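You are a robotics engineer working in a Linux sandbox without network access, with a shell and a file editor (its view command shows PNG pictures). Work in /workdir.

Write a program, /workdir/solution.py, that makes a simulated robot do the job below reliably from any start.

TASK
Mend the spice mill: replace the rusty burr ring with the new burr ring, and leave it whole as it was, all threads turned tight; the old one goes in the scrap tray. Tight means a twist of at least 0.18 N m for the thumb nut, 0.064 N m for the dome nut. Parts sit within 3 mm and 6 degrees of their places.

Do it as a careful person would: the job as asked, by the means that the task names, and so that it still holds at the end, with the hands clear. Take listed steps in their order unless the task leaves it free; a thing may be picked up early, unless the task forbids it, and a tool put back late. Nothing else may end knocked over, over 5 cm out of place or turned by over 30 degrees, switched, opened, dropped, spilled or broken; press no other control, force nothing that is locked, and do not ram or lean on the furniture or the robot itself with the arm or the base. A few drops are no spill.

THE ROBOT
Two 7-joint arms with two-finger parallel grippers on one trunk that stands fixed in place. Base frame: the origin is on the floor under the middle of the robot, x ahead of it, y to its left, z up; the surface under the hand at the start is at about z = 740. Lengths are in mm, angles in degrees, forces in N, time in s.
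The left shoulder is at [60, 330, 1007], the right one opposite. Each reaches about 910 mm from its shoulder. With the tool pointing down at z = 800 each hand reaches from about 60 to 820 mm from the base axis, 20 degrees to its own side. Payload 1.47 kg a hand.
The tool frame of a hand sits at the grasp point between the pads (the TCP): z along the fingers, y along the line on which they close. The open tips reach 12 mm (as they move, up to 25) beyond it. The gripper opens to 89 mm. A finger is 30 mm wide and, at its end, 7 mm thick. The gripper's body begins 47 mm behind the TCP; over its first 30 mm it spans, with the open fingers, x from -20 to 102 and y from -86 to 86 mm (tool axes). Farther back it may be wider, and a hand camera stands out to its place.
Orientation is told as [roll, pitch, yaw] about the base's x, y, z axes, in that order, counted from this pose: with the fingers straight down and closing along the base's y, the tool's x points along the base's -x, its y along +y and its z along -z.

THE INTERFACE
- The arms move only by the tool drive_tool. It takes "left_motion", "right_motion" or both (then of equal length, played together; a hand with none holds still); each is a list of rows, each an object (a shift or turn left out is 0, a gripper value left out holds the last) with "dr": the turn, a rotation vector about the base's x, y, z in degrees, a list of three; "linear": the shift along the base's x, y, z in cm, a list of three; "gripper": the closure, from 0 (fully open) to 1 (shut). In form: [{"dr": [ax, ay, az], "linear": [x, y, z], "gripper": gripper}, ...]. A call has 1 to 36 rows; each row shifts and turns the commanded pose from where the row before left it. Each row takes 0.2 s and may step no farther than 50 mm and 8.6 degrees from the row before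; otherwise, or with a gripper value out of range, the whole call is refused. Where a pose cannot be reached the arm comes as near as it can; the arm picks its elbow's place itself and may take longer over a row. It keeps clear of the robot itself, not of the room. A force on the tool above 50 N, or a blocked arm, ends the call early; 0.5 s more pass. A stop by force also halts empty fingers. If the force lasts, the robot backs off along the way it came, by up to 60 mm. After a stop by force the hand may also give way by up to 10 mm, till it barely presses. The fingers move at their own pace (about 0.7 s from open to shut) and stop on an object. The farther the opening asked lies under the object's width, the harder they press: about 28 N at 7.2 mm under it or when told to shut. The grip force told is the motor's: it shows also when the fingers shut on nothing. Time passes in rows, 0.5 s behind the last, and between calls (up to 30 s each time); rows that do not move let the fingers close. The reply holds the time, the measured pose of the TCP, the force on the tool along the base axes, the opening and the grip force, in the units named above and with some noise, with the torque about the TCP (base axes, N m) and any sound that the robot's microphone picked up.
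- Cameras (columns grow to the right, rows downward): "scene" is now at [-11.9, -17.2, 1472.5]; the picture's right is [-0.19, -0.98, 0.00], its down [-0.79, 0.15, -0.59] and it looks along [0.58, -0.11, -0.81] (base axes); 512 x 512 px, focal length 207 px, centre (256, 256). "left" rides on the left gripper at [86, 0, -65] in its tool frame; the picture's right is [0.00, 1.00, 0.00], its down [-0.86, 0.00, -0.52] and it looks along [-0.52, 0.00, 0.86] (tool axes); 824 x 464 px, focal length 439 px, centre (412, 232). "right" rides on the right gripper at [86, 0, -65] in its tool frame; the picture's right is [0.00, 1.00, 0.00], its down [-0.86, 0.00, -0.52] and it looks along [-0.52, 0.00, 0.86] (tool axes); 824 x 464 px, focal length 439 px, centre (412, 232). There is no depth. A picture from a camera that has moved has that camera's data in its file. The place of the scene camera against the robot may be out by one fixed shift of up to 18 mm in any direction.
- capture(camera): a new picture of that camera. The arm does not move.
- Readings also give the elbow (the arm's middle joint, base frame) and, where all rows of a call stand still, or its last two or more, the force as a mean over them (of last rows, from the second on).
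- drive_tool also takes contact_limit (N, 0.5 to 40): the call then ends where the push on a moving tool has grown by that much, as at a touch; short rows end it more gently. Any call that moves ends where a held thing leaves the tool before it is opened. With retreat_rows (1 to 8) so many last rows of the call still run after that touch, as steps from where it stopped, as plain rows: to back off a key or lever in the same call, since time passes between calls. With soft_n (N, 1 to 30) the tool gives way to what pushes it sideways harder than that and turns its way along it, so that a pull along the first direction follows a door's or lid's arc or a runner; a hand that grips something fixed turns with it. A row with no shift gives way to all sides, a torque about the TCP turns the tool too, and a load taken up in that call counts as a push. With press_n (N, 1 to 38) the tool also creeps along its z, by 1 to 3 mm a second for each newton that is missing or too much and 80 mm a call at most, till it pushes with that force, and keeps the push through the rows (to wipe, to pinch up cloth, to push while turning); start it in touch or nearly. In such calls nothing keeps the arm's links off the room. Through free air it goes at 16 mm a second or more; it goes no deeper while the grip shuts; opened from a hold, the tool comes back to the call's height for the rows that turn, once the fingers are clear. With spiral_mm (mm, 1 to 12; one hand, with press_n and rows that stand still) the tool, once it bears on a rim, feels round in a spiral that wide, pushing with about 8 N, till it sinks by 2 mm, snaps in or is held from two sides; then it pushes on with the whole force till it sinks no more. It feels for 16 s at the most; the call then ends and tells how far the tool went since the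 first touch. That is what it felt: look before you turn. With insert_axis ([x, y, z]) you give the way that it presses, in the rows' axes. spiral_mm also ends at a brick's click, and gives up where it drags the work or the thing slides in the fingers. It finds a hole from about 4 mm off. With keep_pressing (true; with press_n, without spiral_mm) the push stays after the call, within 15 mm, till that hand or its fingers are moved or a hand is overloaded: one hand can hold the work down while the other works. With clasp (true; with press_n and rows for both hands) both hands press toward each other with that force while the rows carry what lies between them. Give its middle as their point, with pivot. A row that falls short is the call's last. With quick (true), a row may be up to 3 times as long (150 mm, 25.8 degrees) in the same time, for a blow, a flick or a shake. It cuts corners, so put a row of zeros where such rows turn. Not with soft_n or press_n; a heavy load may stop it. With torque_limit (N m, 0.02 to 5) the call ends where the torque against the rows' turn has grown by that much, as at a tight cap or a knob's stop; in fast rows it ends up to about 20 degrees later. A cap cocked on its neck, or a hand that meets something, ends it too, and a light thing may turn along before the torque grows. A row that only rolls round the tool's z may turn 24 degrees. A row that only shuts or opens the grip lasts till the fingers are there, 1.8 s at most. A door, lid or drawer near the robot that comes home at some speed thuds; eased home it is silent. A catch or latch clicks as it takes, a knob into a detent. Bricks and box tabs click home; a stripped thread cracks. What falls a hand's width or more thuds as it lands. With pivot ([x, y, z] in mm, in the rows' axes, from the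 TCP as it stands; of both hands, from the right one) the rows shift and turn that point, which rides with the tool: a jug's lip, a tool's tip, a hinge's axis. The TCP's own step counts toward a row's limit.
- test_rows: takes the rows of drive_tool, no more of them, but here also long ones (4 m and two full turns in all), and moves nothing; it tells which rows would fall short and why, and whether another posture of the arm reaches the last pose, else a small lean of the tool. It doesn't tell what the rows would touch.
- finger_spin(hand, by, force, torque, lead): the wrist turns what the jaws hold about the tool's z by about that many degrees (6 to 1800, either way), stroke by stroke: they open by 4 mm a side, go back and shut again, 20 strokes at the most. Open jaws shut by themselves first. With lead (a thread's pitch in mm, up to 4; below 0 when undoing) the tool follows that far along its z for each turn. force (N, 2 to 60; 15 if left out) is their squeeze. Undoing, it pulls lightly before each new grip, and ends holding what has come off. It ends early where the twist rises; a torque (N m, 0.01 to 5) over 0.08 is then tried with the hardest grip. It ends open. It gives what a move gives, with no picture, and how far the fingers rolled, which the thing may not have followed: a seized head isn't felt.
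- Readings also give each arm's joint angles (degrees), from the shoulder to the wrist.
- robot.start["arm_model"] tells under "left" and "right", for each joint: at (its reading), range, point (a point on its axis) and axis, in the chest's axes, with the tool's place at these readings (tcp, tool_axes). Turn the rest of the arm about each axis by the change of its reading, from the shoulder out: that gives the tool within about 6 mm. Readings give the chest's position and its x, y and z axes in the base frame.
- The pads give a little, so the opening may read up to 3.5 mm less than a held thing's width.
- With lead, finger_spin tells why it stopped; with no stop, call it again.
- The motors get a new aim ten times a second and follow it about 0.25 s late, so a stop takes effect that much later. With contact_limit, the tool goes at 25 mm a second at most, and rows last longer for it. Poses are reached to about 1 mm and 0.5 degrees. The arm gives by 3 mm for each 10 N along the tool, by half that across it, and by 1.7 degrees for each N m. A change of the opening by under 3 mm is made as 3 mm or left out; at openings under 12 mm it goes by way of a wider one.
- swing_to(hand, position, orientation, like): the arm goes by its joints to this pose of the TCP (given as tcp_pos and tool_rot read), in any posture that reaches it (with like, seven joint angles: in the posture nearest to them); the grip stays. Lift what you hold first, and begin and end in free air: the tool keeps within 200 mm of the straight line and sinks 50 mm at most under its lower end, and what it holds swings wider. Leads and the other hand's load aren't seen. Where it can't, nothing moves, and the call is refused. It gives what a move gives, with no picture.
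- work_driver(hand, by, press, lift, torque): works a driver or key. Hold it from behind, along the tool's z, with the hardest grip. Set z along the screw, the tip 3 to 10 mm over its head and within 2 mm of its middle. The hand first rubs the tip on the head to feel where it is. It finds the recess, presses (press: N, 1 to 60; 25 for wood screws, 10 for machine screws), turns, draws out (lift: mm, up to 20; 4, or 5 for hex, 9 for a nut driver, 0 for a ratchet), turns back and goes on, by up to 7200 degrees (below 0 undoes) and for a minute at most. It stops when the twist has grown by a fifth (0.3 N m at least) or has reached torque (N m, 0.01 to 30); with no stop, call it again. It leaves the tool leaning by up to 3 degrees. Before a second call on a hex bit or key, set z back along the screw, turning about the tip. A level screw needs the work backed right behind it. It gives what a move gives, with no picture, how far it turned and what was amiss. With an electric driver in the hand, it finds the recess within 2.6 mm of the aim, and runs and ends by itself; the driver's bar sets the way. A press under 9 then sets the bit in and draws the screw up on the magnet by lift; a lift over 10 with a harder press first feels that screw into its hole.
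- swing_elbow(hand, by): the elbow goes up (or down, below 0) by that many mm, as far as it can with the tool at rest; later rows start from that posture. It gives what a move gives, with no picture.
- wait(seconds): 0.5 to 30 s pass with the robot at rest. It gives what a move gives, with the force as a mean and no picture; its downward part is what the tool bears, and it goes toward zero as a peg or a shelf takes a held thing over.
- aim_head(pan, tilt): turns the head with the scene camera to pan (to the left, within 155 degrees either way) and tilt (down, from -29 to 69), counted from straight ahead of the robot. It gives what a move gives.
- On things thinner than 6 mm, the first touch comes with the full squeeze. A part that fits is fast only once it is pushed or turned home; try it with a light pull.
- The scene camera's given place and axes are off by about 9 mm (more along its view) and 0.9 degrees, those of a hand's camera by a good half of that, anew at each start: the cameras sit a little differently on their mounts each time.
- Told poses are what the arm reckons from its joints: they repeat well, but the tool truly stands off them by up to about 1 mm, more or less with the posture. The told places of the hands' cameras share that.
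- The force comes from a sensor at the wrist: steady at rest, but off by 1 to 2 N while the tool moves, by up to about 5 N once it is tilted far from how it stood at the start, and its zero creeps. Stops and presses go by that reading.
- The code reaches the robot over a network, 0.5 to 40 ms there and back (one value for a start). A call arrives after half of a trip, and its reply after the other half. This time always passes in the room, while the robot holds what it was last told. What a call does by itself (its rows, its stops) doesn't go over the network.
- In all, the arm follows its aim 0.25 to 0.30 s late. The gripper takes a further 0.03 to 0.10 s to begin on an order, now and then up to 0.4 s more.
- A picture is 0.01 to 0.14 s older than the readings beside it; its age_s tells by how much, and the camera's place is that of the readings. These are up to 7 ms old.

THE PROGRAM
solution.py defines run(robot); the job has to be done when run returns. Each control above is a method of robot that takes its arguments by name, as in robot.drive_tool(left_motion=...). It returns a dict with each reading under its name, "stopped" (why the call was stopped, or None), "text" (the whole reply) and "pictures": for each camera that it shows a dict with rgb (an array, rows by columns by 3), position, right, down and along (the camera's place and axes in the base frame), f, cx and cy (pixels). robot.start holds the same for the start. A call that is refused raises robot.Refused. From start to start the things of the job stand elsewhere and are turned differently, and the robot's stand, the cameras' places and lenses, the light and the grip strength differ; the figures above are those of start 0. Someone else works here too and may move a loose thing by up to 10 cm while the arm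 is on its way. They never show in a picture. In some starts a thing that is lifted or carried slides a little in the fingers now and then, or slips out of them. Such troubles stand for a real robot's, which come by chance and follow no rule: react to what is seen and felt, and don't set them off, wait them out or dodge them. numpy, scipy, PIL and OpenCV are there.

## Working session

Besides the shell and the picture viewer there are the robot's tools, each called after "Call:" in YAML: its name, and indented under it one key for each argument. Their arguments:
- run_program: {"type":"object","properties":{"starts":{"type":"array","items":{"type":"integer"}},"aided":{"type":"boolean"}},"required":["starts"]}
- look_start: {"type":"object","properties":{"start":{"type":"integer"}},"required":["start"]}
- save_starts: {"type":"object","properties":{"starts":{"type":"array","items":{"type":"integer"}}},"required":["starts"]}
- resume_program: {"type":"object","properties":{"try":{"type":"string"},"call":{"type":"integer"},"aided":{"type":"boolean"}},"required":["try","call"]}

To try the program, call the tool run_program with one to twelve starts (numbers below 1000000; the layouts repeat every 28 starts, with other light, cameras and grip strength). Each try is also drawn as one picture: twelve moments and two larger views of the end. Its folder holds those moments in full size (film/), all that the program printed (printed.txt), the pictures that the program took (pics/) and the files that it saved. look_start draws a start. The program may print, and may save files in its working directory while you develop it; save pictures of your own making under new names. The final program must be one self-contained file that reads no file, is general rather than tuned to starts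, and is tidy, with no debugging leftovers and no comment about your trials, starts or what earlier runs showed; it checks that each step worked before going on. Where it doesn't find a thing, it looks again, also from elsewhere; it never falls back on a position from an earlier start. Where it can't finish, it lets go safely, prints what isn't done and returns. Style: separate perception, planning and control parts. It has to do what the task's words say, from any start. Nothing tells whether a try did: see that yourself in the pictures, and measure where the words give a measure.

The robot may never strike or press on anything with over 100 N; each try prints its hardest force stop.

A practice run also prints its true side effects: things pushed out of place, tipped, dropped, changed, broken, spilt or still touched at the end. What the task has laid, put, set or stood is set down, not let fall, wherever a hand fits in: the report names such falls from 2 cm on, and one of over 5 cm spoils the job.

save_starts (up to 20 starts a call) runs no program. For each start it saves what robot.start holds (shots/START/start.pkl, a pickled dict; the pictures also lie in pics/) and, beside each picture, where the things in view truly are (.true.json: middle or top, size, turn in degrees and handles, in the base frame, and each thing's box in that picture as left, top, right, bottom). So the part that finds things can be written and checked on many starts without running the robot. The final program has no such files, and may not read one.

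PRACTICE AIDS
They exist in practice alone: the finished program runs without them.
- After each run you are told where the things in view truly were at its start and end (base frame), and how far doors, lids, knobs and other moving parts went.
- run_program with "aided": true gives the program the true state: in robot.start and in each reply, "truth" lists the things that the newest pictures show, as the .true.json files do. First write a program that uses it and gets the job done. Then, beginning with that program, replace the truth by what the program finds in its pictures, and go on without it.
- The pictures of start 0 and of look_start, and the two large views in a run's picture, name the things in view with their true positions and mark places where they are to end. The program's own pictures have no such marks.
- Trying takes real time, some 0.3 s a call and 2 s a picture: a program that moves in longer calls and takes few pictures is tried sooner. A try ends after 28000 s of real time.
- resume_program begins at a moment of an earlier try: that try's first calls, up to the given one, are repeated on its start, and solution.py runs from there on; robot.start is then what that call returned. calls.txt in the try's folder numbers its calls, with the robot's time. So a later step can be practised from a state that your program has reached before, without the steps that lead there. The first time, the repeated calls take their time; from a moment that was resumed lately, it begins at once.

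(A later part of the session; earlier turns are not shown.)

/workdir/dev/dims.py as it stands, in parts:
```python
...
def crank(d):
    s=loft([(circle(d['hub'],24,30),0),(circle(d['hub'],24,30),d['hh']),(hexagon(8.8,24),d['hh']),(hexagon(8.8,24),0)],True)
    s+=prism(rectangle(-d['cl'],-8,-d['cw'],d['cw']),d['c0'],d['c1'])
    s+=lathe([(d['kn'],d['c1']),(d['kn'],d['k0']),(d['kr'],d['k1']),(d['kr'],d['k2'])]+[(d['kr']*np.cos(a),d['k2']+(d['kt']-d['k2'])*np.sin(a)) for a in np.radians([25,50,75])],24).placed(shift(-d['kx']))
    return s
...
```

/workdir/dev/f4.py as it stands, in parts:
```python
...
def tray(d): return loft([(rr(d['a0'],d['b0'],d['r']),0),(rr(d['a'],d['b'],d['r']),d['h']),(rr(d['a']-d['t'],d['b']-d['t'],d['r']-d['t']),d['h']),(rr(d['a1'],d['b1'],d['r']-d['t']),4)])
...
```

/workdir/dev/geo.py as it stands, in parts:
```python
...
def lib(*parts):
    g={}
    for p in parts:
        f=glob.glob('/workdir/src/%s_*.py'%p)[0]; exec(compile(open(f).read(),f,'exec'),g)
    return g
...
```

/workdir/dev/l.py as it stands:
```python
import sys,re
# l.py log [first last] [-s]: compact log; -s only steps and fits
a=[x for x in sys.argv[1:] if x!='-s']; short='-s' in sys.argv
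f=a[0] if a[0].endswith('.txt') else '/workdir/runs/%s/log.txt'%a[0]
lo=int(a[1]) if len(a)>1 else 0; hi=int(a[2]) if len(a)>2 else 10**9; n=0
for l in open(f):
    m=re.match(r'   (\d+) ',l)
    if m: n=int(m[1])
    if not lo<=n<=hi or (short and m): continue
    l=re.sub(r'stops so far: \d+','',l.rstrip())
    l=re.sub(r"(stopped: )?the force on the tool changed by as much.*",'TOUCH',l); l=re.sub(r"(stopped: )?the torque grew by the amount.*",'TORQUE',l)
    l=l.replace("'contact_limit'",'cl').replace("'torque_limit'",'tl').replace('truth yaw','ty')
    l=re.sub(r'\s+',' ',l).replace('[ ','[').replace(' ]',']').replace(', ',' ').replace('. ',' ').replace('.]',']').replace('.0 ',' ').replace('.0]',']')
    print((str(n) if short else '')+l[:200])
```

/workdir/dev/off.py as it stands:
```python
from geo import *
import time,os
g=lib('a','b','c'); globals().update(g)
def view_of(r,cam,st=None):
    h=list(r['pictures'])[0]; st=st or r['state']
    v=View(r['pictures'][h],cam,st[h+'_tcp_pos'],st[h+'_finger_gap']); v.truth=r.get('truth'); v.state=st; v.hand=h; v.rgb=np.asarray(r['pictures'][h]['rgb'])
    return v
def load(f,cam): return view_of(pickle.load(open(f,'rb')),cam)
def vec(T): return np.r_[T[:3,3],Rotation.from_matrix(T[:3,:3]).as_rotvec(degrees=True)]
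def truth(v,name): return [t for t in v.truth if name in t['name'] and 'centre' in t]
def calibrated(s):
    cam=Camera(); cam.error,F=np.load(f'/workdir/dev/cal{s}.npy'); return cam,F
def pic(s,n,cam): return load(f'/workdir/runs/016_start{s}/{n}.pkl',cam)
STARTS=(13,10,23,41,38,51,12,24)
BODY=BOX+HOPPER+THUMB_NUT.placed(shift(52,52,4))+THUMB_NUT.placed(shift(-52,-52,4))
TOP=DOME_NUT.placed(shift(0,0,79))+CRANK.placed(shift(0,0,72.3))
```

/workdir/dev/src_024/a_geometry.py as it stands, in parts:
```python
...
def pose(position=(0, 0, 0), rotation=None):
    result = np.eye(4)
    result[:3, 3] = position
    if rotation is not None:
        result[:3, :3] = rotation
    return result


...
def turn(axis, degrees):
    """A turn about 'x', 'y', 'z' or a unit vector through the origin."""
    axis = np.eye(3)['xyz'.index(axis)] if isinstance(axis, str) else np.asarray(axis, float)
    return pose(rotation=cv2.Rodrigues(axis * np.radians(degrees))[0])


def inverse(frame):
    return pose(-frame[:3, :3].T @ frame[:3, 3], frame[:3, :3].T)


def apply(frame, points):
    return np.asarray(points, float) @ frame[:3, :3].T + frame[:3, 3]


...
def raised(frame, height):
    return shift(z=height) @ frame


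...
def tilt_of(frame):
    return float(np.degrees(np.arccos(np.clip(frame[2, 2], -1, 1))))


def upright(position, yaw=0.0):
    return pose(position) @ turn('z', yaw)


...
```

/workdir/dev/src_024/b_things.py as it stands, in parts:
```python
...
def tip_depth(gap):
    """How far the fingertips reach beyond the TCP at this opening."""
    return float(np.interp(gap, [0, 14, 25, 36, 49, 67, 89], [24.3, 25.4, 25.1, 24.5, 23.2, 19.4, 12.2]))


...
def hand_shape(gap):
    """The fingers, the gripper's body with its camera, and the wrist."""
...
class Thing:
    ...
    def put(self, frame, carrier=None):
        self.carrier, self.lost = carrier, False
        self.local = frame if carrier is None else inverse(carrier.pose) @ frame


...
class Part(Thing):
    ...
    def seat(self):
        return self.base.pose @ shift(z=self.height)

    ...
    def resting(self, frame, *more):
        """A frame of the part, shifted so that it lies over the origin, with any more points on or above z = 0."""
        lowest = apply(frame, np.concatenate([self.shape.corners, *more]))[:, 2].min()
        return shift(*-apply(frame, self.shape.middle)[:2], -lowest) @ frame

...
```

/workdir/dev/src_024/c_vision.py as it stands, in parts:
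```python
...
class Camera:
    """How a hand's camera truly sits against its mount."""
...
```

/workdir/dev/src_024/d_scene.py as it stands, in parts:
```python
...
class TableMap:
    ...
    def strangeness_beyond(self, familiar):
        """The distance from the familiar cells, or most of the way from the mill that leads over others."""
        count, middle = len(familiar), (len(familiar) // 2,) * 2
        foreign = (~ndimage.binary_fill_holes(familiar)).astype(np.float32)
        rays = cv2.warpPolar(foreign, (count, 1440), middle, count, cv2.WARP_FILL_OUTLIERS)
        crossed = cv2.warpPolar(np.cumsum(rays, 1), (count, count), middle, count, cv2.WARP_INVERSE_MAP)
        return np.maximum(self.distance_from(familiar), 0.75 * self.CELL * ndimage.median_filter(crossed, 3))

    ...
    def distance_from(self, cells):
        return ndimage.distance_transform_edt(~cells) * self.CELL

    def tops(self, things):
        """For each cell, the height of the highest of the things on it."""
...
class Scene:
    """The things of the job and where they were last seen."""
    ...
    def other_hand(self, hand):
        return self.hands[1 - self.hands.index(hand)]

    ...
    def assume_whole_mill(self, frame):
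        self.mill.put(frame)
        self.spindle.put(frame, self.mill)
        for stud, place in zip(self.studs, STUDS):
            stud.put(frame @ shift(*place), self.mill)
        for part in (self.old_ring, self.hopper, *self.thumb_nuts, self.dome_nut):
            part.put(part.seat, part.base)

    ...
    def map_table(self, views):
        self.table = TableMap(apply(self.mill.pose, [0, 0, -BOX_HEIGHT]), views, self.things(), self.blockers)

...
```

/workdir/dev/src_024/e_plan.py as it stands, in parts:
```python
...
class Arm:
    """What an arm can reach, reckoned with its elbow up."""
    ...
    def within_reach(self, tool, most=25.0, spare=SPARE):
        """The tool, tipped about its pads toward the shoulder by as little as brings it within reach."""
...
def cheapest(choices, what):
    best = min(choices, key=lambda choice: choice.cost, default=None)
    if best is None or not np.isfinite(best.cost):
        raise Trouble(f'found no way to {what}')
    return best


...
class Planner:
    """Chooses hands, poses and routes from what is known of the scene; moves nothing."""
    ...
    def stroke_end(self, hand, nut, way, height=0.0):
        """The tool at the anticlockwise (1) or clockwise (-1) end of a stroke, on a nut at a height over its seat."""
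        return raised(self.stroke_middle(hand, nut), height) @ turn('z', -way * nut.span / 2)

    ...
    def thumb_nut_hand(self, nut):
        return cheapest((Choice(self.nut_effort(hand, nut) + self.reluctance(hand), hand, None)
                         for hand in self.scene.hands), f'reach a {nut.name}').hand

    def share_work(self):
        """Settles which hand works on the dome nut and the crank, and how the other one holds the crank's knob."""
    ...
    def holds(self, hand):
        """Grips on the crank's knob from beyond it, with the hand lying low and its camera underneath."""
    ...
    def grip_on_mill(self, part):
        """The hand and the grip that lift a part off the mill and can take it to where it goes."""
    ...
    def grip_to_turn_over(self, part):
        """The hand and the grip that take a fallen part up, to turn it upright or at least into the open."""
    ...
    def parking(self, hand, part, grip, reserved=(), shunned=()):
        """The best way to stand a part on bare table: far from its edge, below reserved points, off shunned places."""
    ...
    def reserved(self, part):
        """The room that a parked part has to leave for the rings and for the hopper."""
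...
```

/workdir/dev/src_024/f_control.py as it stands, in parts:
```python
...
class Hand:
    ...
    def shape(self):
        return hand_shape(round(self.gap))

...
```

```bash
cd /workdir; ls runs/024_start1006 runs/024_start1006/film; ls runs/024_start1006/pics | tail -30; tail -90 runs/024_start1006/calls.txt | cut -c1-220
```

```text
runs/024_start1006:
calls.txt
film
film.png
pics
printed.txt
solution.py

runs/024_start1006/film:
00_0s.png
01_27s.png
02_89s.png
03_114s.png
04_150s.png
05_190s.png
06_261s.png
07_324s.png
08_403s.png
09_501s.png
10_667s.png
11_811s.png
258_left.json
258_left.png
264_left.json
264_left.png
269_left.json
269_left.png
353_left.json
353_left.png
355_left.json
355_left.png
360_left.json
360_left.png
363_left.json
363_left.png
367_left.json
367_left.png
371_left.json
371_left.png
381_left.json
381_left.png
384_left.json
384_left.png
389_left.json
389_left.png
392_left.json
392_left.png
395_left.json
395_left.png
400_left.json
400_left.png
296 621.2 s drive_tool
297 623.1 s drive_tool
298 625.1 s drive_tool
299 627.0 s drive_tool
300 629.0 s drive_tool
301 630.9 s drive_tool
302 633.0 s drive_tool
303 635.8 s drive_tool
304 637.3 s drive_tool
305 639.2 s drive_tool
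306 640.6 s drive_tool
307 641.9 s drive_tool
308 643.3 s drive_tool
309 644.2 s drive_tool
310 645.2 s drive_tool
311 645.2 s capture
312 649.8 s drive_tool
313 649.8 s capture
314 667.2 s drive_tool
315 668.5 s drive_tool
316 671.7 s drive_tool
317 671.7 s capture
318 675.3 s drive_tool
319 676.2 s drive_tool
320 676.2 s capture
321 679.8 s drive_tool
322 680.9 s swing_to
323 681.8 s drive_tool
324 681.8 s capture
325 690.4 s drive_tool
326 696.5 s drive_tool
327 698.9 s drive_tool
328 698.9 s capture
329 700.0 s drive_tool
330 701.9 s drive_tool
331 704.0 s drive_tool
332 704.9 s drive_tool
333 706.9 s drive_tool
334 708.0 s drive_tool
335 709.5 s drive_tool
336 710.5 s drive_tool
337 710.5 s capture
338 715.1 s drive_tool
339 716.0 s drive_tool
340 716.0 s capture
341 732.4 s drive_tool
342 733.6 s swing_to
343 734.9 s drive_tool
344 738.1 s drive_tool
345 738.1 s capture
346 741.7 s drive_tool
347 741.7 s capture
348 745.3 s drive_tool
349 746.3 s swing_to
350 746.4 s capture
351 755.1 s drive_tool
352 761.4 s drive_tool
353 763.8 s drive_tool
354 764.7 s drive_tool
355 764.7 s capture
356 765.9 s drive_tool
357 768.8 s drive_tool
358 770.3 s drive_tool
359 771.2 s drive_tool
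360 776.8 s drive_tool
361 778.1 s drive_tool
362 779.8 s drive_tool
363 783.2 s drive_tool
364 784.1 s swing_to
365 785.1 s swing_to
366 786.1 s swing_to
367 787.1 s swing_to
368 788.4 s drive_tool
369 790.0 s drive_tool
370 791.2 s drive_tool
371 792.7 s drive_tool
372 793.8 s drive_tool
373 795.3 s drive_tool
374 796.4 s drive_tool
375 798.1 s drive_tool
376 799.6 s drive_tool
377 800.8 s drive_tool
378 802.3 s drive_tool
379 803.3 s drive_tool
380 804.9 s drive_tool
381 805.9 s drive_tool
382 807.4 s drive_tool
383 808.5 s drive_tool
384 810.0 s drive_tool
385 811.2 s drive_tool
```

View /workdir/runs/024_start1006/film.png

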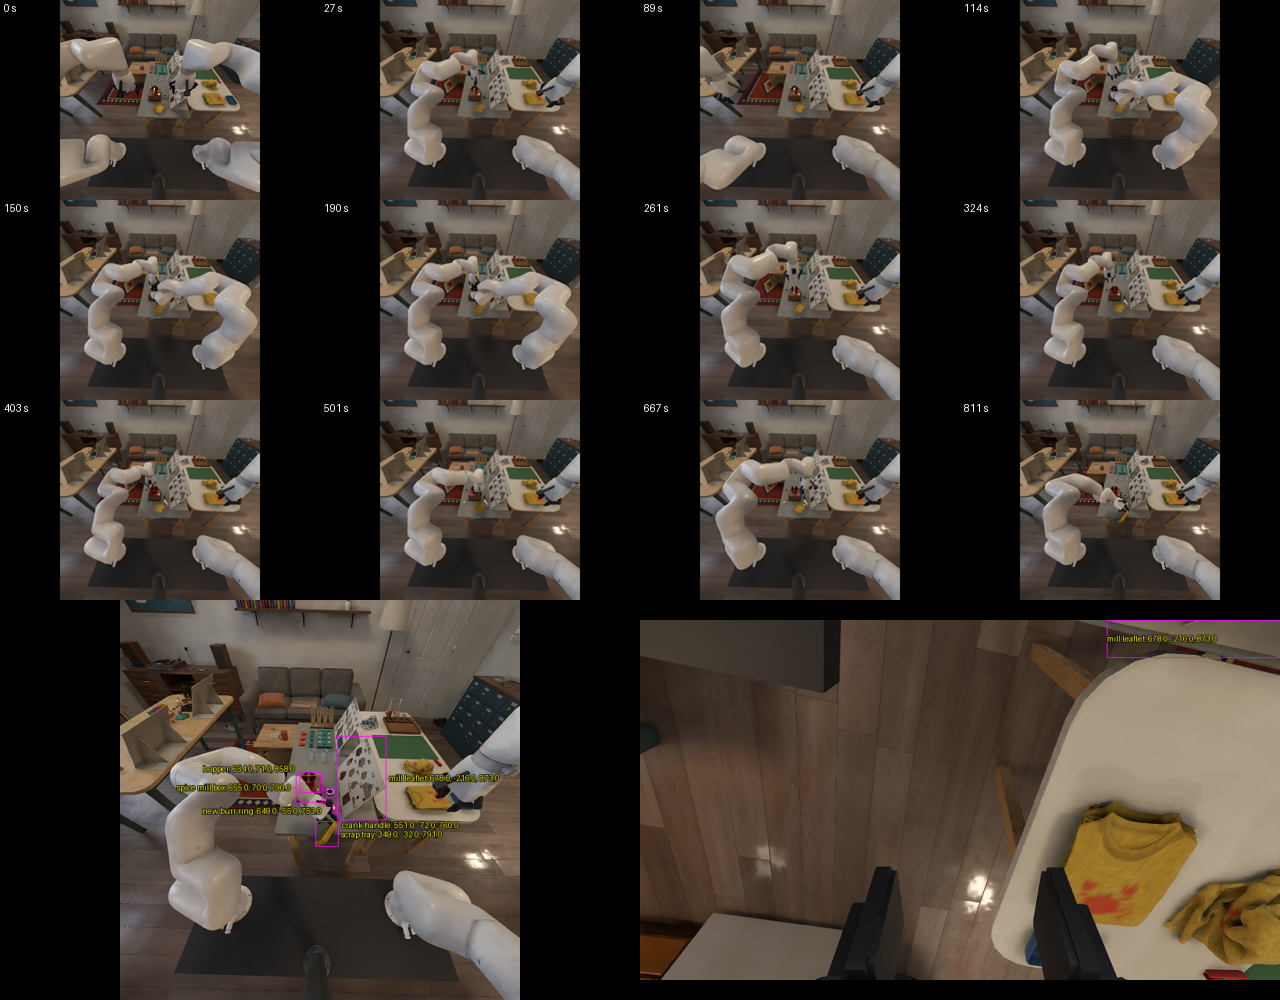

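```bash
cd /workdir; python - <<'EOF'
from PIL import Image, ImageDraw
import json
ns=[353,355,360,363,367,371,381,384,389,392,395,400]
W,H=618,348
im=Image.new('RGB',(W*3,H*4))
for k,n in enumerate(ns):
    p=Image.open(f'runs/024_start1006/pics/{n:03d}_left.png').resize((W,H))
    j=json.load(open(f'runs/024_start1006/pics/{n:03d}_left.json'))
    ImageDraw.Draw(p).text((5,5),f"{n} {[round(x) for x in j['position']]}",fill='yellow')
    im.paste(p,(k%3*W,k//3*H))
im.save('dev/v.png')
EOF
```

```text
(no output)
```

View /workdir/dev/v.png

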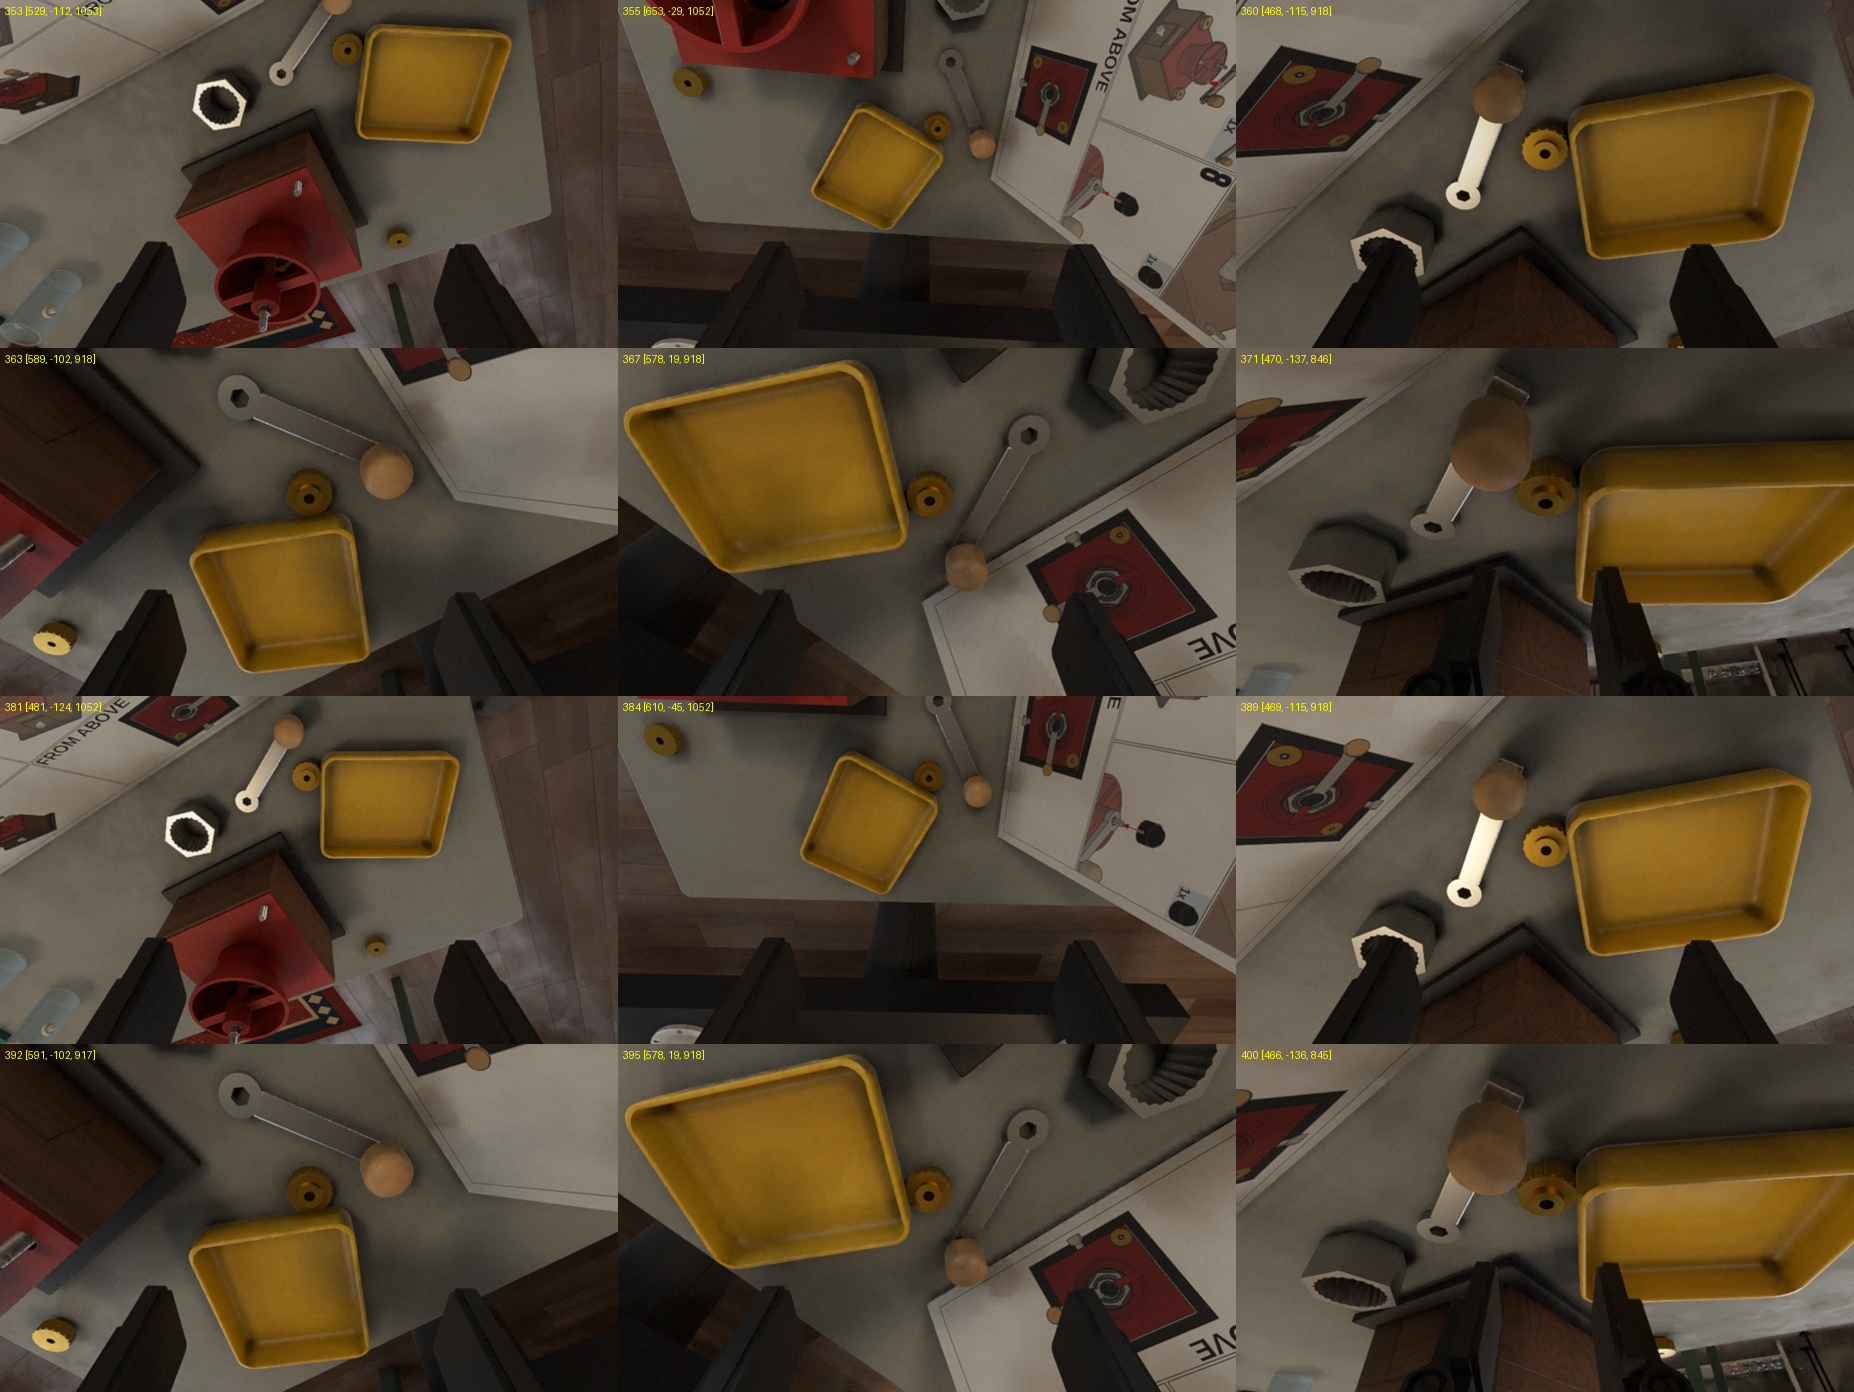

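```bash
cd /workdir; cat dev/probe.py; cat dev/t12.py; cat dev/ll dev/f.sh; cat runs/024_start1006/pics/400_left.json
```

```text
# ---------------- development probe (not part of the final program)
import pickle as _pk, time as _tm, os as _os, traceback as _tb, builtins as _bi, sys as _sys
np.set_printoptions(suppress=True,precision=1,linewidth=220)
_REPLAY=globals().get('_REPLAY')      # (folder, calls)
_DROPS=globals().get('_DROPS')
class _Stop(BaseException): pass
class _Proxy:
    def __init__(s,robot,log):
        s._r=robot; s.n=0; s.log=log; s.rec=open('rec.pkl','wb'); s.Refused=robot.Refused; s.src=None; s.truth=[]; s.t=0
        s.start=robot.start
        if _REPLAY:
            s.src=open(_REPLAY[0]+'/rec.pkl','rb'); s.start=s._unpack(_pk.load(s.src)[2])
        s._save('start',{},s.start)
    def _unpack(s,r):
        if isinstance(r,dict) and r.get('pictures'):
            r=dict(r); r['pictures']={k:{**p,'rgb':cv2.imdecode(p['rgb'],1)} for k,p in r['pictures'].items()}
        return r
    def _save(s,name,k,r):
        if isinstance(r,dict):
            r=dict(r)
            r['pictures']={c:{**p,'rgb':cv2.imencode('.png',np.asarray(p['rgb']))[1]} for c,p in (r.get('pictures') or {}).items()}
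        _pk.dump((name,k,r),s.rec); s.rec.flush()
    def __getattr__(s,name):
        def f(**k):
            if s.src and s.n<_REPLAY[1]:
                try: n0,k0,r=_pk.load(s.src)
                except EOFError: raise _Stop('end of record')
                if n0!=name or [len(v) for v in k0.values() if isinstance(v,list)]!=[len(v) for v in k.values() if isinstance(v,list)]: raise _Stop('replay differs at call %d: %s / %s'%(s.n+1,n0,name))
                r=s._unpack(r)
            else:
                try: r=getattr(s._r,name)(**k)
                except s.Refused as e: r=str(e)
            s.n+=1; s._save(name,k,r)
            if s.n>(1700 if _DROPS else 1300) or s.t>(5500 if _DROPS else 3800): raise _Stop('cap')
            if isinstance(r,str): s.log('   %d %s REFUSED %s'%(s.n,name,r)); raise s.Refused(r)
            s.t=r.get('time',s.t)
            if r.get('truth'): s.truth=r['truth']
            if name=='capture': s.log('   %d capture %s'%(s.n,k['camera'])); return r
            h=k.get('hand') or ('left' if 'left_motion' in k else 'right')
            ex=[l for l in r['text'].split('\n') if l and not l.startswith(('left_','right_','chest','head','time','left joints','right joints','stops so far'))]
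            opt={a:b for a,b in k.items() if a in('contact_limit','torque_limit','press_n','spiral_mm')}
            s.log('   %d %s %s n%d %s t%.0f p%s r%s F%s Tz%.2f g%.1f j3=%.0f %s'%(s.n,name[:5],h[0],len(k.get(h+'_motion',[])),opt or '',s.t,r[h+'_tcp_pos'],r[h+'_tool_rot'],r[h+'_contact_force'],r[h+'_torque'][2],r[h+'_finger_gap'],r[h+'_joint angles'][2],' '.join(ex)[:170]))
            return r
        return f
def _show(x):
    if isinstance(x,Sighting): return 'seen(%s yaw %.1f tilt %.1f sup %.2f/%d)'%(x.pose[:3,3],yaw_of(x.pose),tilt_of(x.pose),x.support,x.points) if x.pose is not None else 'seen(None)'
    if isinstance(x,Choice): return 'choice(%.1f %s %s)'%(x.cost,x.hand.side,_show(x.tool))
    if isinstance(x,np.ndarray) and x.shape==(4,4): return '%s yaw %.0f tilt %.0f'%(x[:3,3],yaw_of(x),min(tilt_of(x),180-tilt_of(x)))
    if isinstance(x,Thing): return x.name
    if isinstance(x,Hand): return x.side
    if isinstance(x,(bool,int,str,np.bool_)): return str(x)
    if isinstance(x,float): return '%.2f'%x
    return '.'
def run(robot):
    f=open('log.txt','w')
    def log(*a): _bi.print(*a,file=f,flush=True)
    px=_Proxy(robot,log); G=globals()
    def both(*a): log('PRINT',*a); _bi.print('[%d]'%px.n,*a)
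    G['print']=both
    def wrapf(owner,name,enter):
        fn=owner[name] if isinstance(owner,dict) else getattr(owner,name)
        def w(*a,**k):
            if enter:
                log('==',name,*[_show(x) for x in a[1:]]); return fn(*a,**k)
            t=_tm.time(); r=fn(*a,**k); things=[x for x in a if isinstance(x,Thing)]; tr=''
            if things and things[0].local is not None:
                c=apply(things[0].pose,things[0].shape.middle); key={'spice mill':'mill box'}.get(things[0].name,things[0].name)
                ts=[q for q in px.truth if key in q['name'] and 'centre' in q]
                if ts: q=min(ts,key=lambda q:np.linalg.norm(q['centre']-c)); tr='ERR %s truth yaw %s tilt %s'%(c-q['centre'],q['yaw'],q['tilt'])
            log('  *',name,*[_show(x) for x in things],'->',_show(r),tr,'%.1fs'%(_tm.time()-t)); return r
        if isinstance(owner,dict): owner[name]=w
        else: setattr(owner,name,w)
    for n in ('fit_among','calibrate','cheapest'):
        if n!='cheapest': wrapf(G,n,False)
    for n,v in list(vars(Job).items()):
        if callable(v) and not isinstance(v,staticmethod) and n not in('__init__','taking_off','putting_on','run','attempt','free_hands','seat_pose','employ','travel'): wrapf(Job,n,True)
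    for n in ('seek','find','refit','refit_held','refit_spindle','see_on_seat','find_crank'): wrapf(Scene,n,False)
    for n in ('grip_to_turn_over',): wrapf(Planner,n,False)
    if _DROPS:
        rng=np.random.default_rng(int(np.asarray(px.start['pictures']['left']['rgb']).sum())); plain=Hand.drive; dropped=collections.Counter()
        def drive(self,rows,**o):
            part=self.load
            if part and len(rows)>=3 and 'press_n' not in o and not part.fallen and not dropped[id(part)]:
                hit=np.flatnonzero(rng.random(min(len(rows),34))<_DROPS*(0.5 if part.name=='hopper' else 1))
                if len(hit):
                    k=int(hit[0]); dropped[id(part)]+=1; g=self.gap
                    rows=[dict(r) for r in rows[:k+2]]; rows[k].update(grip_row(g+8))
                    plain(self,rows+[STILL],**o); both('TEST DROP',part.name,part.centre)
                    return plain(self,[grip_row(max(g-9,0))])
            return plain(self,rows,**o)
        Hand.drive=drive
    job=G['_JOB']=Job(px)
    try: job.run()
    except _Stop as e: both('STOP',e)
    except Exception: both(_tb.format_exc()[-900:])
    both('t=%.0f'%px.t)
from off import *
import json,types
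g=lib('a','b','c','d','e','f'); globals().update(g)
class FH:
    def __init__(s,st,side): s.side=side; s.arm=Arm(st,side); s.camera=Camera(); s.pose=s.aim=s.arm.home; s.load=None; s.shape=hand_shape(89)
def allthings(i):
    out={}
    for f in glob.glob(f'/workdir/shots/{i}/pics/*.true.json'):
        tj=json.load(open(f)); tj=tj['things'] if isinstance(tj,dict) else tj
        for t in tj:
            if 'centre' in t: out[t['name']]=t
    return out
ims=[]
for i in [int(a) for a in sys.argv[1:]] or range(28):
    st=pickle.load(open(f'/workdir/shots/{i}/start.pkl','rb')); T=allthings(i); t0=time.time()
    hs=[FH(st,'left'),FH(st,'right')]; hs[0].camera.calibrated=True
    sc=Scene(hs); pl=Planner(sc); m=np.array([*T['hopper']['centre'][:2],822.])
    sc.assume_whole_mill(pose(m)); sc.crank.put(sc.crank.seat@turn('y',-2.6),sc.spindle)
    sc.tray.put(upright([*T['scrap tray']['centre'][:2],740],T['scrap tray']['yaw']))
    n=T['new burr ring']; sc.new_ring.put(upright([*n['centre'][:2],740],n['yaw']))
    sc.map_table([]); tb=sc.table; rel=tb.cells-m
    foot=-182
    tb.bare=(rel[...,0]>-262)&(rel[...,0]<300)&(rel[...,1]>foot+8)&(rel[...,1]<153)&(tb.distance_from(tb.tops(sc.things())>740)>8)
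    tb.room=tb.distance_from(~tb.bare); tb.strangeness=tb.strangeness_beyond(tb.bare|(tb.distance_from(tb.tops(sc.things())>740)<24))
    tb.inland=tb.distance_from(~((rel[...,0]>-262)&(rel[...,0]<450)&(rel[...,1]>foot-25)&(rel[...,1]<153)))
    out=[f'{i} m{m[:2]} r{n["centre"][:2]-m[:2]}']
    try:
        pl.share_work(); w=pl.worker; h=sc.other_hand(w); w.camera.calibrated=True; hold=cheapest(pl.holds(h),''); h.pose=hold.tool; out.append(f'W{w.side[0]} hold{hold.cost:.1f}')
        for part in sc.parts[:5]:
            if part is sc.dome_nut: hand=w; tool=pl.stroke_end(w,part,1)
            elif isinstance(part,Nut): hand=pl.thumb_nut_hand(part); tool=hand.arm.within_reach(pl.stroke_end(hand,part,1))
            else:
                h.pose=h.arm.home; c,hand,grip=pl.grip_on_mill(part); tool=part.pose@grip
            hand.camera.calibrated=True
            hand.pose=hand.aim=tool; part.put(part.pose,hand); hand.load=part; hand.pose=hand.aim=raised(tool,part.rise)
            goal=cheapest([pl.parking(hand,part,inverse(part.local),pl.reserved(part))],'park '+part.name).tool; r=pl.route(hand,raised(goal,HOVER),part.girth)
            P=goal@part.local; c=pl.grip_cost(hand,pl.obstacles_for(hand,part),part,P,inverse(part.local))
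            out.append(f'{part.name[:2]} {hand.side[0]} {(apply(P,part.shape.middle)-m)[:2].round()} y{yaw_of(goal):.0f} c{c:.1f}')
            part.put(P); hand.load=None; hand.pose=hand.aim=hand.arm.home
        c,hand,grip=pl.grip_on_mill(sc.old_ring); tool=sc.old_ring.pose@grip; ts=cheapest(pl.tray_spots(hand,grip),'tray')
        out.append(f'old {hand.side[0]} y{yaw_of(tool):.0f} c{c:.1f} tray y{yaw_of(ts.tool):.0f}'); sc.old_ring.put(ts.tool@inverse(grip))
        c,hand,grip=pl.grip_on_table(sc.new_ring,True); out.append(f'new {hand.side[0]} y{yaw_of(sc.new_ring.pose@grip):.0f} c{c:.1f} L{180-tilt_of(grip):.0f}')
        if tilt_of(grip)>145:
            t=pl.ledge(hand,grip); sc.new_ring.put(t@inverse(grip)); c,hand,grip=pl.grip_on_table(sc.new_ring,True); out.append(f'ledge {(sc.new_ring.pose[:3,3]-m).round()} {hand.side[0]} y{yaw_of(sc.new_ring.pose@grip):.0f} c{c:.1f} L{180-tilt_of(grip):.0f}')
        sc.new_ring.put(sc.new_ring.seat,sc.mill)
        for part in sc.parts[4::-1]:
            hands=[w] if part in (sc.dome_nut,sc.crank) else [pl.thumb_nut_hand(part)] if isinstance(part,Nut) else hs
            if part is sc.dome_nut: h.pose=hold.tool
            c,hand,grip=pl.grip_on_table(part,True); out.append(f'{part.name[:2]}{c:.1f}'+('' if any(grip is g for g in part.grips) else 'SPARE')); part.put(part.seat,part.base)
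    except Trouble as e: out.append('TROUBLE '+str(e))
    print(*out,'%.0fs'%(time.time()-t0),sep='|',flush=True)
    im=np.zeros(tb.bare.shape+(3,),np.uint8); im[tb.bare]=(70,110,70); tp=tb.tops(sc.things())-740; im[tp>0]=np.clip(100+tp[tp>0],0,255)[:,None]*np.array([1,.6,.4])
    ims.append(cv2.resize(im[215:65:-1,190:90:-1],None,fx=1.7,fy=1.7,interpolation=cv2.INTER_NEAREST))
mont(ims,7)
#!/bin/bash
# ll run first last [every]
python /workdir/dev/l.py $1 $2 $3 | sed 's/drive l //; s/drive r /R /; s/stopped in row/row/; s/(left hand)//; s/(right hand)//; s/ j3=[-0-9]*//; s/the commanded pose.*//' | awk -v e=${4:-1} '(NR-1)%e==0 || /^==|PRINT|\*/' | cut -c1-${W:-135}
#!/bin/bash
# f.sh run first last : only sightings, choices and prints
python /workdir/dev/l.py $1 $2 $3 -s | grep -E "seek|refit |PRINT|pick_up|find_crank|set_down|refit_held|see_on_seat|== free" | grep -v "refit_held.*ERR \[-\?[01]\.\?[0-9]* -\?[01]\.\?[0-9]* -\?[01]\.\?[0-9]*\]" | sed 's/Trying to//; s/seek [a-z ]* -> seen/SF/; s/ ERR.* ty/ ty/' | cut -c1-${W:-130}
{"position": [465.5, -135.6, 845.4], "right": [-0.8307, 0.5567, 0.0047], "down": [0.3542, 0.522, 0.776], "along": [0.4296, 0.6462, -0.6308], "f": 438.8, "cx": 412.0, "cy": 232.0, "age_s": 0.049}
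```

```bash
cd /workdir; cat dev/base.py | head -80; cat dev/rp.py | head -60; cat dev/rec.py
```

```text
import numpy as np, pickle, cv2
from scipy.spatial.transform import Rotation as Rot
R0=np.diag([-1.,1.,-1.])
def rot_of(rpy): return Rot.from_euler('xyz',rpy,degrees=True).as_matrix()@R0
class Arm:
    def __init__(s,robot,hand='left'):
        s.r=robot; s.h=hand; s.last=robot.start; s.n=0
        s.p=np.array(s.last[hand+'_tcp_pos'],float); s.rpy=np.array(s.last[hand+'_tool_rot'],float)
        if s.rpy[2]<-45: s.rpy[2]+=360
    def get(s,k): return np.array(s.last[s.h+'_'+k],float)
    def log(s,tag=''):
        print(tag,'t',s.last['time'],'p',s.get('tcp_pos'),'r',s.get('tool_rot'),'F',s.get('contact_force'),'T',s.get('torque'),'gap',s.get('finger_gap'),s.get('grip_force'),'j7',s.get('joint angles')[-1],s.last['stopped'])
    def drive(s,rows,**k):
        s.last=s.r.drive_tool(**{s.h+'_motion':rows},**k); return s.last
    def sync(s):
        s.p=s.get('tcp_pos'); r=s.get('tool_rot'); r[2]+=360*round((s.rpy[2]-r[2])/360); s.rpy=r
    def go(s,p=None,rpy=None,step=40,grip=None,astep=8,**k):
        s.sync()
        p=s.p if p is None else np.array(p,float); rpy=s.rpy if rpy is None else np.array(rpy,float)
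        n=int(max(1,np.ceil(np.linalg.norm(p-s.p)/step),np.ceil(np.linalg.norm(rpy-s.rpy)/astep)))
        rows=[]
        for i in range(n):
            a=rot_of(s.rpy+(rpy-s.rpy)*i/n); b=rot_of(s.rpy+(rpy-s.rpy)*(i+1)/n)
            row={'linear':((p-s.p)/n/10).tolist(),'dr':Rot.from_matrix(b@a.T).as_rotvec(degrees=True).tolist()}
            if grip is not None: row['gripper']=grip
            rows.append(row)
        for i in range(0,n,36):
            s.drive(rows[i:i+36],**k)
            if s.last['stopped']: break
        s.rpy=rpy; s.sync(); s.log('go')
        return s.last
    def grip(s,g): s.drive([{'gripper':g}]); s.log('grip')
    def snap(s,name,cam=None):
        cam=cam or s.h
        r=s.r.capture(camera=cam); p=r['pictures'][cam]; s.truth=r.get('truth'); r=dict(r); r['state']={k:v for k,v in s.last.items() if k!='pictures'}
        pickle.dump(r,open(f'{name}.pkl','wb'))
        return p
def things(reply):
    t=reply['truth']
    t=t['things'] if isinstance(t,dict) else t
    return t
def tr(reply,names=None):
    for t in things(reply):
        if 'centre' in t and (names is None or any(n in t['name'] for n in names)): print('     ',t['name'],t['centre'],'yaw',t['yaw'],'tilt',t['tilt'],t['foot_top_z'])
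def extra(r):
    return [l for l in r['text'].split('\n') if not l.startswith(('left_','right_','chest','head','time','left joints','right joints'))]
def turn(a,deg,dz=0,quiet=False,**k):
    n=int(np.ceil(abs(deg)/(8.5 if dz else 20)))
    a.drive([{'dr':[0,0,deg/n],'linear':[0,0,dz/10/n]}]*n,**k); a.rpy[2]+=deg
    if not quiet: a.log('turn %g'%deg); 
    e=extra(a.last)
    if e: print(e)
def tt(a,name):
    return [t for t in a.truth if t['name']==name and 'centre' in t]
np.set_printoptions(suppress=True,precision=2)
def begin(robot):
    r=robot.wait(seconds=0.5); robot.start.update(r)
    return Arm(robot),Arm(robot,'right')
# replays recorded replies offline: job=replay(run) stops after the survey
import sys,pickle,cv2,glob,time,numpy as np
sys.path.insert(0,'/workdir/dev')
from rec import calls
G={}
exec(''.join(open(f).read() for f in sorted(glob.glob('/workdir/src/*.py'))),G); globals().update(G)
np.set_printoptions(suppress=True,precision=1,linewidth=220)
class End(BaseException): pass
class Fake:
    class Refused(Exception): pass
    def __init__(s,run): s.it=calls(run); s.start=s.un(next(s.it)[3]); s.n=0; s.pics=[]
    def un(s,r):
        r=dict(r); r['pictures']={k:{**p,'rgb':cv2.imdecode(p['rgb'],1)} for k,p in (r.get('pictures') or {}).items()}; return r
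    def __getattr__(s,name):
        def f(**k):
            n,n0,k0,r=next(s.it); s.n=n
            if n0!=name: raise End('differs at %d'%n)
            if isinstance(r,str): raise s.Refused(r)
            return s.un(r)
        return f
def views_of(run,last,hand):
    out=[]; st={}
    for n,name,k,r in calls(run):
        if n>last: break
        if isinstance(r,str): continue
        if name=='capture' and k['camera']==hand.side:
            p=r['pictures'][hand.side]; p={**p,'rgb':cv2.imdecode(p['rgb'],1)}
            v=View(p,hand.camera,np.array(st[hand.side+'_tcp_pos']),st[hand.side+'_finger_gap']); v.rgb=p['rgb']; v.n=n; v.truth=r.get('truth') or []; out.append(v)
        else: st.update(r)
    return out
def surveyed(run):
    """The scene after the survey, from the recorded pictures."""
    last=0
    for l in open('/workdir/runs/%s/log.txt'%run):
        if l.startswith('== take_off'): break
        if l.startswith('   '): last=int(l.split()[0])
    fk=Fake(run); job=Job(fk); sc=job.scene; h=job.hands[0]; V=views_of(run,last,h)
    L=open('/workdir/runs/%s/log.txt'%run).read().split('== take_off')[0]
    k=L[:L.rindex('== calibrate')].count('capture left')-1; V=V[k:]
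    import os; cf='/workdir/dev/cache/%s.pkl'%run; os.makedirs('/workdir/dev/cache',exist_ok=True)
    sc.assume_whole_mill(shift(600,0,822))
    if os.path.exists(cf):
        h.camera.error,m,c,t,r=pickle.load(open(cf,'rb')); h.camera.calibrated=True; sc.mill.put(m); sc.crank.put(c,sc.spindle); sc.tray.put(t); sc.new_ring.put(r)
    else:
        assert sc.find_mill(V[0],[600,V[0].tool[1,3]]); sc.map_table([])
        assert sc.calibrate(V[1:6]); sc.find_crank(V[1:6]); sc.map_table(V); c=sc.mill.pose[:3,3]
        for t in (sc.tray,sc.new_ring): assert sc.find(t,V,c,350)
        pickle.dump((h.camera.error,sc.mill.pose,sc.crank.pose,sc.tray.pose,sc.new_ring.pose),open(cf,'wb'))
    sc.map_table(V); job.V=V
    for x in job.hands: x.rig.readings.update({x.side+'_tcp_pos':x.arm.home[:3,3],x.side+'_tool_rot':Rotation.from_matrix((x.arm.home@turn('y',180))[:3,:3]).as_euler('xyz',degrees=True)}); x.aim=x.pose
    return job
def mont(ims,c):
    while len(ims)%c: ims.append(np.zeros_like(ims[0]))
    cv2.imwrite('/workdir/dev/v.png',np.vstack([np.hstack(ims[i:i+c]) for i in range(0,len(ims),c)]))
import pickle,cv2,numpy as np,sys
def calls(run):
    f=open('/workdir/runs/%s/rec.pkl'%run,'rb'); n=0
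    while True:
        try: name,k,r=pickle.load(f)
        except EOFError: return
        yield n,name,k,r; n+=1
def img(r):
    p=list(r['pictures'].values())[0]; return cv2.imdecode(p['rgb'],1)
if __name__=='__main__':
    # rec.py run pic n n n | rec.py run truth name n n n
    run,what=sys.argv[1:3]
    if what=='pic':
        want=[int(a) for a in sys.argv[3:]]; ims=[]
        for n,name,k,r in calls(run):
            if n in want:
                im=img(r)[::-1,::-1,::-1]; im=(255*(im/255.)**0.7).astype(np.uint8).copy(); cv2.putText(im,str(n),(5,20),0,0.7,(0,255,255),2); ims.append(im)
            if n>=max(want): break
        c=2 if len(ims)>1 else 1
        while len(ims)%c: ims.append(np.zeros_like(ims[0]))
        cv2.imwrite('/workdir/dev/v.png',np.vstack([np.hstack(ims[i:i+c]) for i in range(0,len(ims),c)]))
    else:
        names=sys.argv[3].split(','); want=[int(a) for a in sys.argv[4:]]
        for n,name,k,r in calls(run):
            if n in want and isinstance(r,dict): print(n,[(t['name'][:9],t['centre'],t['yaw'],t['tilt']) for t in r.get('truth') or [] if 'centre' in t and any(x in t['name'] for x in names)])
            if n>=max(want): break
```

```bash
cd /workdir/dev; cat > t24.py <<'EOF'
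# fallen parts lying against neighbours: is there a grip, and does it pinch a neighbour too?
from off import *
import json,types
from scipy.spatial import cKDTree
g=lib('a','b','c','d','e','f'); globals().update(g)
class FH:
    def __init__(s,st,side): s.side=side; s.arm=Arm(st,side); s.camera=Camera(); s.pose=s.aim=s.arm.home; s.load=None; s.shape=hand_shape(89)
def allthings(i):
    out={}
    for f in glob.glob(f'/workdir/shots/{i}/pics/*.true.json'):
        tj=json.load(open(f)); tj=tj['things'] if isinstance(tj,dict) else tj
        for t in tj:
            if 'centre' in t: out[t['name']]=t
    return out
def dense(shape,frame):
    n=24; w=np.array([(i,j,n-i-j) for i in range(n+1) for j in range(n+1-i)])/n
    p=(w@shape.triangles).reshape(-1,3); p=p[np.unique(np.floor(p/1.5).astype(int),axis=0,return_index=True)[1]]
    return apply(frame,p)
def setup(i,upto=4):
    st=pickle.load(open(f'/workdir/shots/{i}/start.pkl','rb')); T=allthings(i)
    hs=[FH(st,'left'),FH(st,'right')]; hs[0].camera.calibrated=True
    sc=Scene(hs); pl=Planner(sc); m=np.array([*T['hopper']['centre'][:2],822.])
    sc.assume_whole_mill(pose(m)); sc.crank.put(sc.crank.seat@turn('y',-2.6),sc.spindle)
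    sc.tray.put(upright([*T['scrap tray']['centre'][:2],740],T['scrap tray']['yaw']))
    n=T['new burr ring']; sc.new_ring.put(upright([*n['centre'][:2],740],n['yaw']))
    sc.map_table([]); tb=sc.table; rel=tb.cells-m; foot=-182
    tb.bare=(rel[...,0]>-262)&(rel[...,0]<300)&(rel[...,1]>foot+8)&(rel[...,1]<153)&(tb.distance_from(tb.tops(sc.things())>740)>8)
    tb.room=tb.distance_from(~tb.bare); tb.strangeness=tb.strangeness_beyond(tb.bare|(tb.distance_from(tb.tops(sc.things())>740)<24))
    tb.inland=tb.distance_from(~((rel[...,0]>-262)&(rel[...,0]<450)&(rel[...,1]>foot-25)&(rel[...,1]<153)))
    pl.share_work(); w=pl.worker; h=sc.other_hand(w); w.camera.calibrated=True; h.pose=cheapest(pl.holds(h),'').tool
    for part in sc.parts[:upto]:
        if part is sc.dome_nut: hand=w; tool=pl.stroke_end(w,part,1)
        elif isinstance(part,Nut): hand=pl.thumb_nut_hand(part); tool=hand.arm.within_reach(pl.stroke_end(hand,part,1))
        else: h.pose=h.arm.home; c,hand,grip=pl.grip_on_mill(part); tool=part.pose@grip
        hand.camera.calibrated=True
        hand.pose=hand.aim=tool; part.put(part.pose,hand); hand.load=part; hand.pose=hand.aim=raised(tool,part.rise)
        goal=cheapest([pl.parking(hand,part,inverse(part.local),pl.reserved(part))],'park').tool
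        part.put(goal@part.local); hand.load=None; hand.pose=hand.aim=hand.arm.home
    return sc,pl,m
def judge(sc,pl,part,cloud):
    t=time.time()
    try: c,hand,grip=pl.grip_to_turn_over(part)
    except Trouble: return 'NONE','%.0fs'%(time.time()-t)
    x,y,z=apply(inverse(part.pose@grip),cloud).T
    pinch=np.any((abs(x)<15.5)&(abs(y)<part.opening/2)&(z<tip_depth(part.opening)-1)&(z>-40))
    return ('PINCH' if pinch else 'ok'),'c%.1f %s lean %.0f %.0fs'%(c,hand.side[0],180-tilt_of(part.pose@grip),time.time()-t)
if __name__=='__main__':
    rng=np.random.default_rng(int(sys.argv[1])); tally=collections.Counter()
    for i in [int(a) for a in sys.argv[2:]]:
        sc,pl,m=setup(i); part=sc.thumb_nuts[1]
        things=[t for t in sc.things(part)]; clouds=[dense(t.shape,t.pose) for t in things]; cloud=np.concatenate(clouds); owner=np.concatenate([[k]*len(c) for k,c in enumerate(clouds)])
        low=cloud[:,2]<756; tree=cKDTree(cloud[low][:,:2]); k=0
        while k<8:
            p=m[:2]+rng.uniform([-240,-150],[130,130]); d,j=tree.query(p)
            if not 13.2<d<18 or np.abs(p-m[:2]).max()<93: continue
            intray=np.all(np.abs(apply(inverse(sc.tray.pose),[*p,740])[:2])<[60,50])
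            if intray: continue
            k+=1; lie=[180,180,90,0][k%4]
            part.put(upright([*p,740],rng.uniform(0,360))@part.resting(turn('y',lie))); part.fallen=True
            r=judge(sc,pl,part,cloud); tally[r[0]]+=1
            print(i,(p-m[:2]).round(),lie,things[owner[low][j]].name,'%.0f'%d,*r,flush=True)
    print(tally)
EOF
(python t24.py 0 26 0 5 > /tmp/a.txt 2>&1 &  python t24.py 1 2 9 22 > /tmp/b.txt 2>&1; wait); cat /tmp/a.txt /tmp/b.txt
```

```text
26 [-230. -115.] 180 thumb nut 16 PINCH c16.7 l lean 30 0s
26 [-125.  -14.] 90 scrap tray 17 ok c13.4 l lean 30 0s
26 [-90. -94.] 0 spice mill 18 ok c5.0 l lean 0 1s
26 [-201.   26.] 180 scrap tray 18 ok c11.6 l lean 30 0s
26 [  26. -146.] 180 new burr ring 15 ok c17.4 r lean 20 1s
26 [79. 97.] 90 spice mill 17 ok c13.1 l lean 0 0s
26 [ -46. -125.] 0 new burr ring 17 NONE 1s
26 [-168.   12.] 180 scrap tray 18 ok c16.3 l lean 30 0s
0 [-174.  -41.] 180 scrap tray 18 ok c13.2 l lean 30 0s
0 [-84.  96.] 90 spice mill 16 ok c12.6 l lean 20 0s
0 [ -95. -129.] 0 crank 16 PINCH c0.8 l lean 30 0s
0 [105.  42.] 180 dome nut 15 ok c15.7 l lean 30 0s
0 [-95. -19.] 180 spice mill 15 ok c12.1 l lean 30 0s
0 [98. 80.] 90 spice mill 18 ok c13.2 l lean 0 0s
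0 [ 17. -95.] 0 spice mill 15 NONE 1s
0 [-97.  25.] 180 spice mill 17 ok c12.0 l lean 30 0s
5 [108. -77.] 180 thumb nut 15 ok c22.3 r lean 30 1s
5 [-51. -96.] 90 spice mill 16 ok c3.8 l lean 20 0s
5 [-160.  -50.] 0 new burr ring 15 NONE 1s
5 [-120.  110.] 180 crank 15 PINCH c12.3 l lean 30 0s
5 [ 52. -98.] 180 spice mill 18 ok c15.1 l lean 20 0s
5 [-101.  -12.] 90 new burr ring 18 ok c5.7 r lean 20 0s
5 [-192.  -47.] 0 scrap tray 18 ok c3.2 l lean 40 0s
5 [-208.   56.] 180 crank 15 PINCH c11.6 l lean 30 0s
Counter({'ok': 17, 'PINCH': 4, 'NONE': 3})
2 [-225.   -2.] 180 scrap tray 17 PINCH c11.6 l lean 30 0s
2 [ 51. -96.] 90 spice mill 16 NONE 0s
2 [66. 98.] 0 spice mill 18 ok c2.4 l lean 0 0s
2 [-105.  -24.] 180 scrap tray 16 PINCH c12.1 l lean 30 0s
2 [-124.   11.] 180 thumb nut 15 NONE 1s
2 [ 31. -97.] 90 new burr ring 14 NONE 0s
2 [130. -77.] 0 crank 16 ok c1.3 l lean 40 0s
2 [-158.    7.] 180 thumb nut 15 PINCH c11.6 l lean 30 0s
9 [-205.   18.] 180 scrap tray 15 ok c14.4 l lean 20 0s
9 [ -8. -95.] 90 spice mill 15 ok c12.7 l lean 20 0s
9 [ -56. -140.] 0 crank 16 ok c0.8 l lean 0 0s
9 [ 61. 109.] 180 dome nut 16 ok c13.5 l lean 20 0s
9 [-97.  22.] 180 spice mill 17 ok c12.1 l lean 30 0s
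9 [29. 93.] 90 spice mill 13 ok c14.8 l lean 0 0s
9 [ 82. -95.] 0 spice mill 15 ok c8.6 r lean 20 1s
9 [-191.   50.] 180 thumb nut 13 PINCH c12.6 l lean 30 0s
22 [-103.  -58.] 180 scrap tray 16 NONE 1s
22 [-122.   44.] 90 thumb nut 17 ok c8.2 r lean 40 0s
22 [-66.  94.] 0 spice mill 14 ok c2.0 l lean 20 0s
22 [94. 50.] 180 spice mill 14 ok c12.2 l lean 30 0s
22 [96. 61.] 180 spice mill 16 ok c12.2 l lean 30 0s
22 [-161. -101.] 90 scrap tray 14 NONE 0s
22 [-79.  94.] 0 spice mill 14 PINCH c1.7 l lean 0 0s
22 [-96. -11.] 180 spice mill 16 PINCH c13.5 l lean 20 0s
Counter({'ok': 13, 'PINCH': 6, 'NONE': 5})
```

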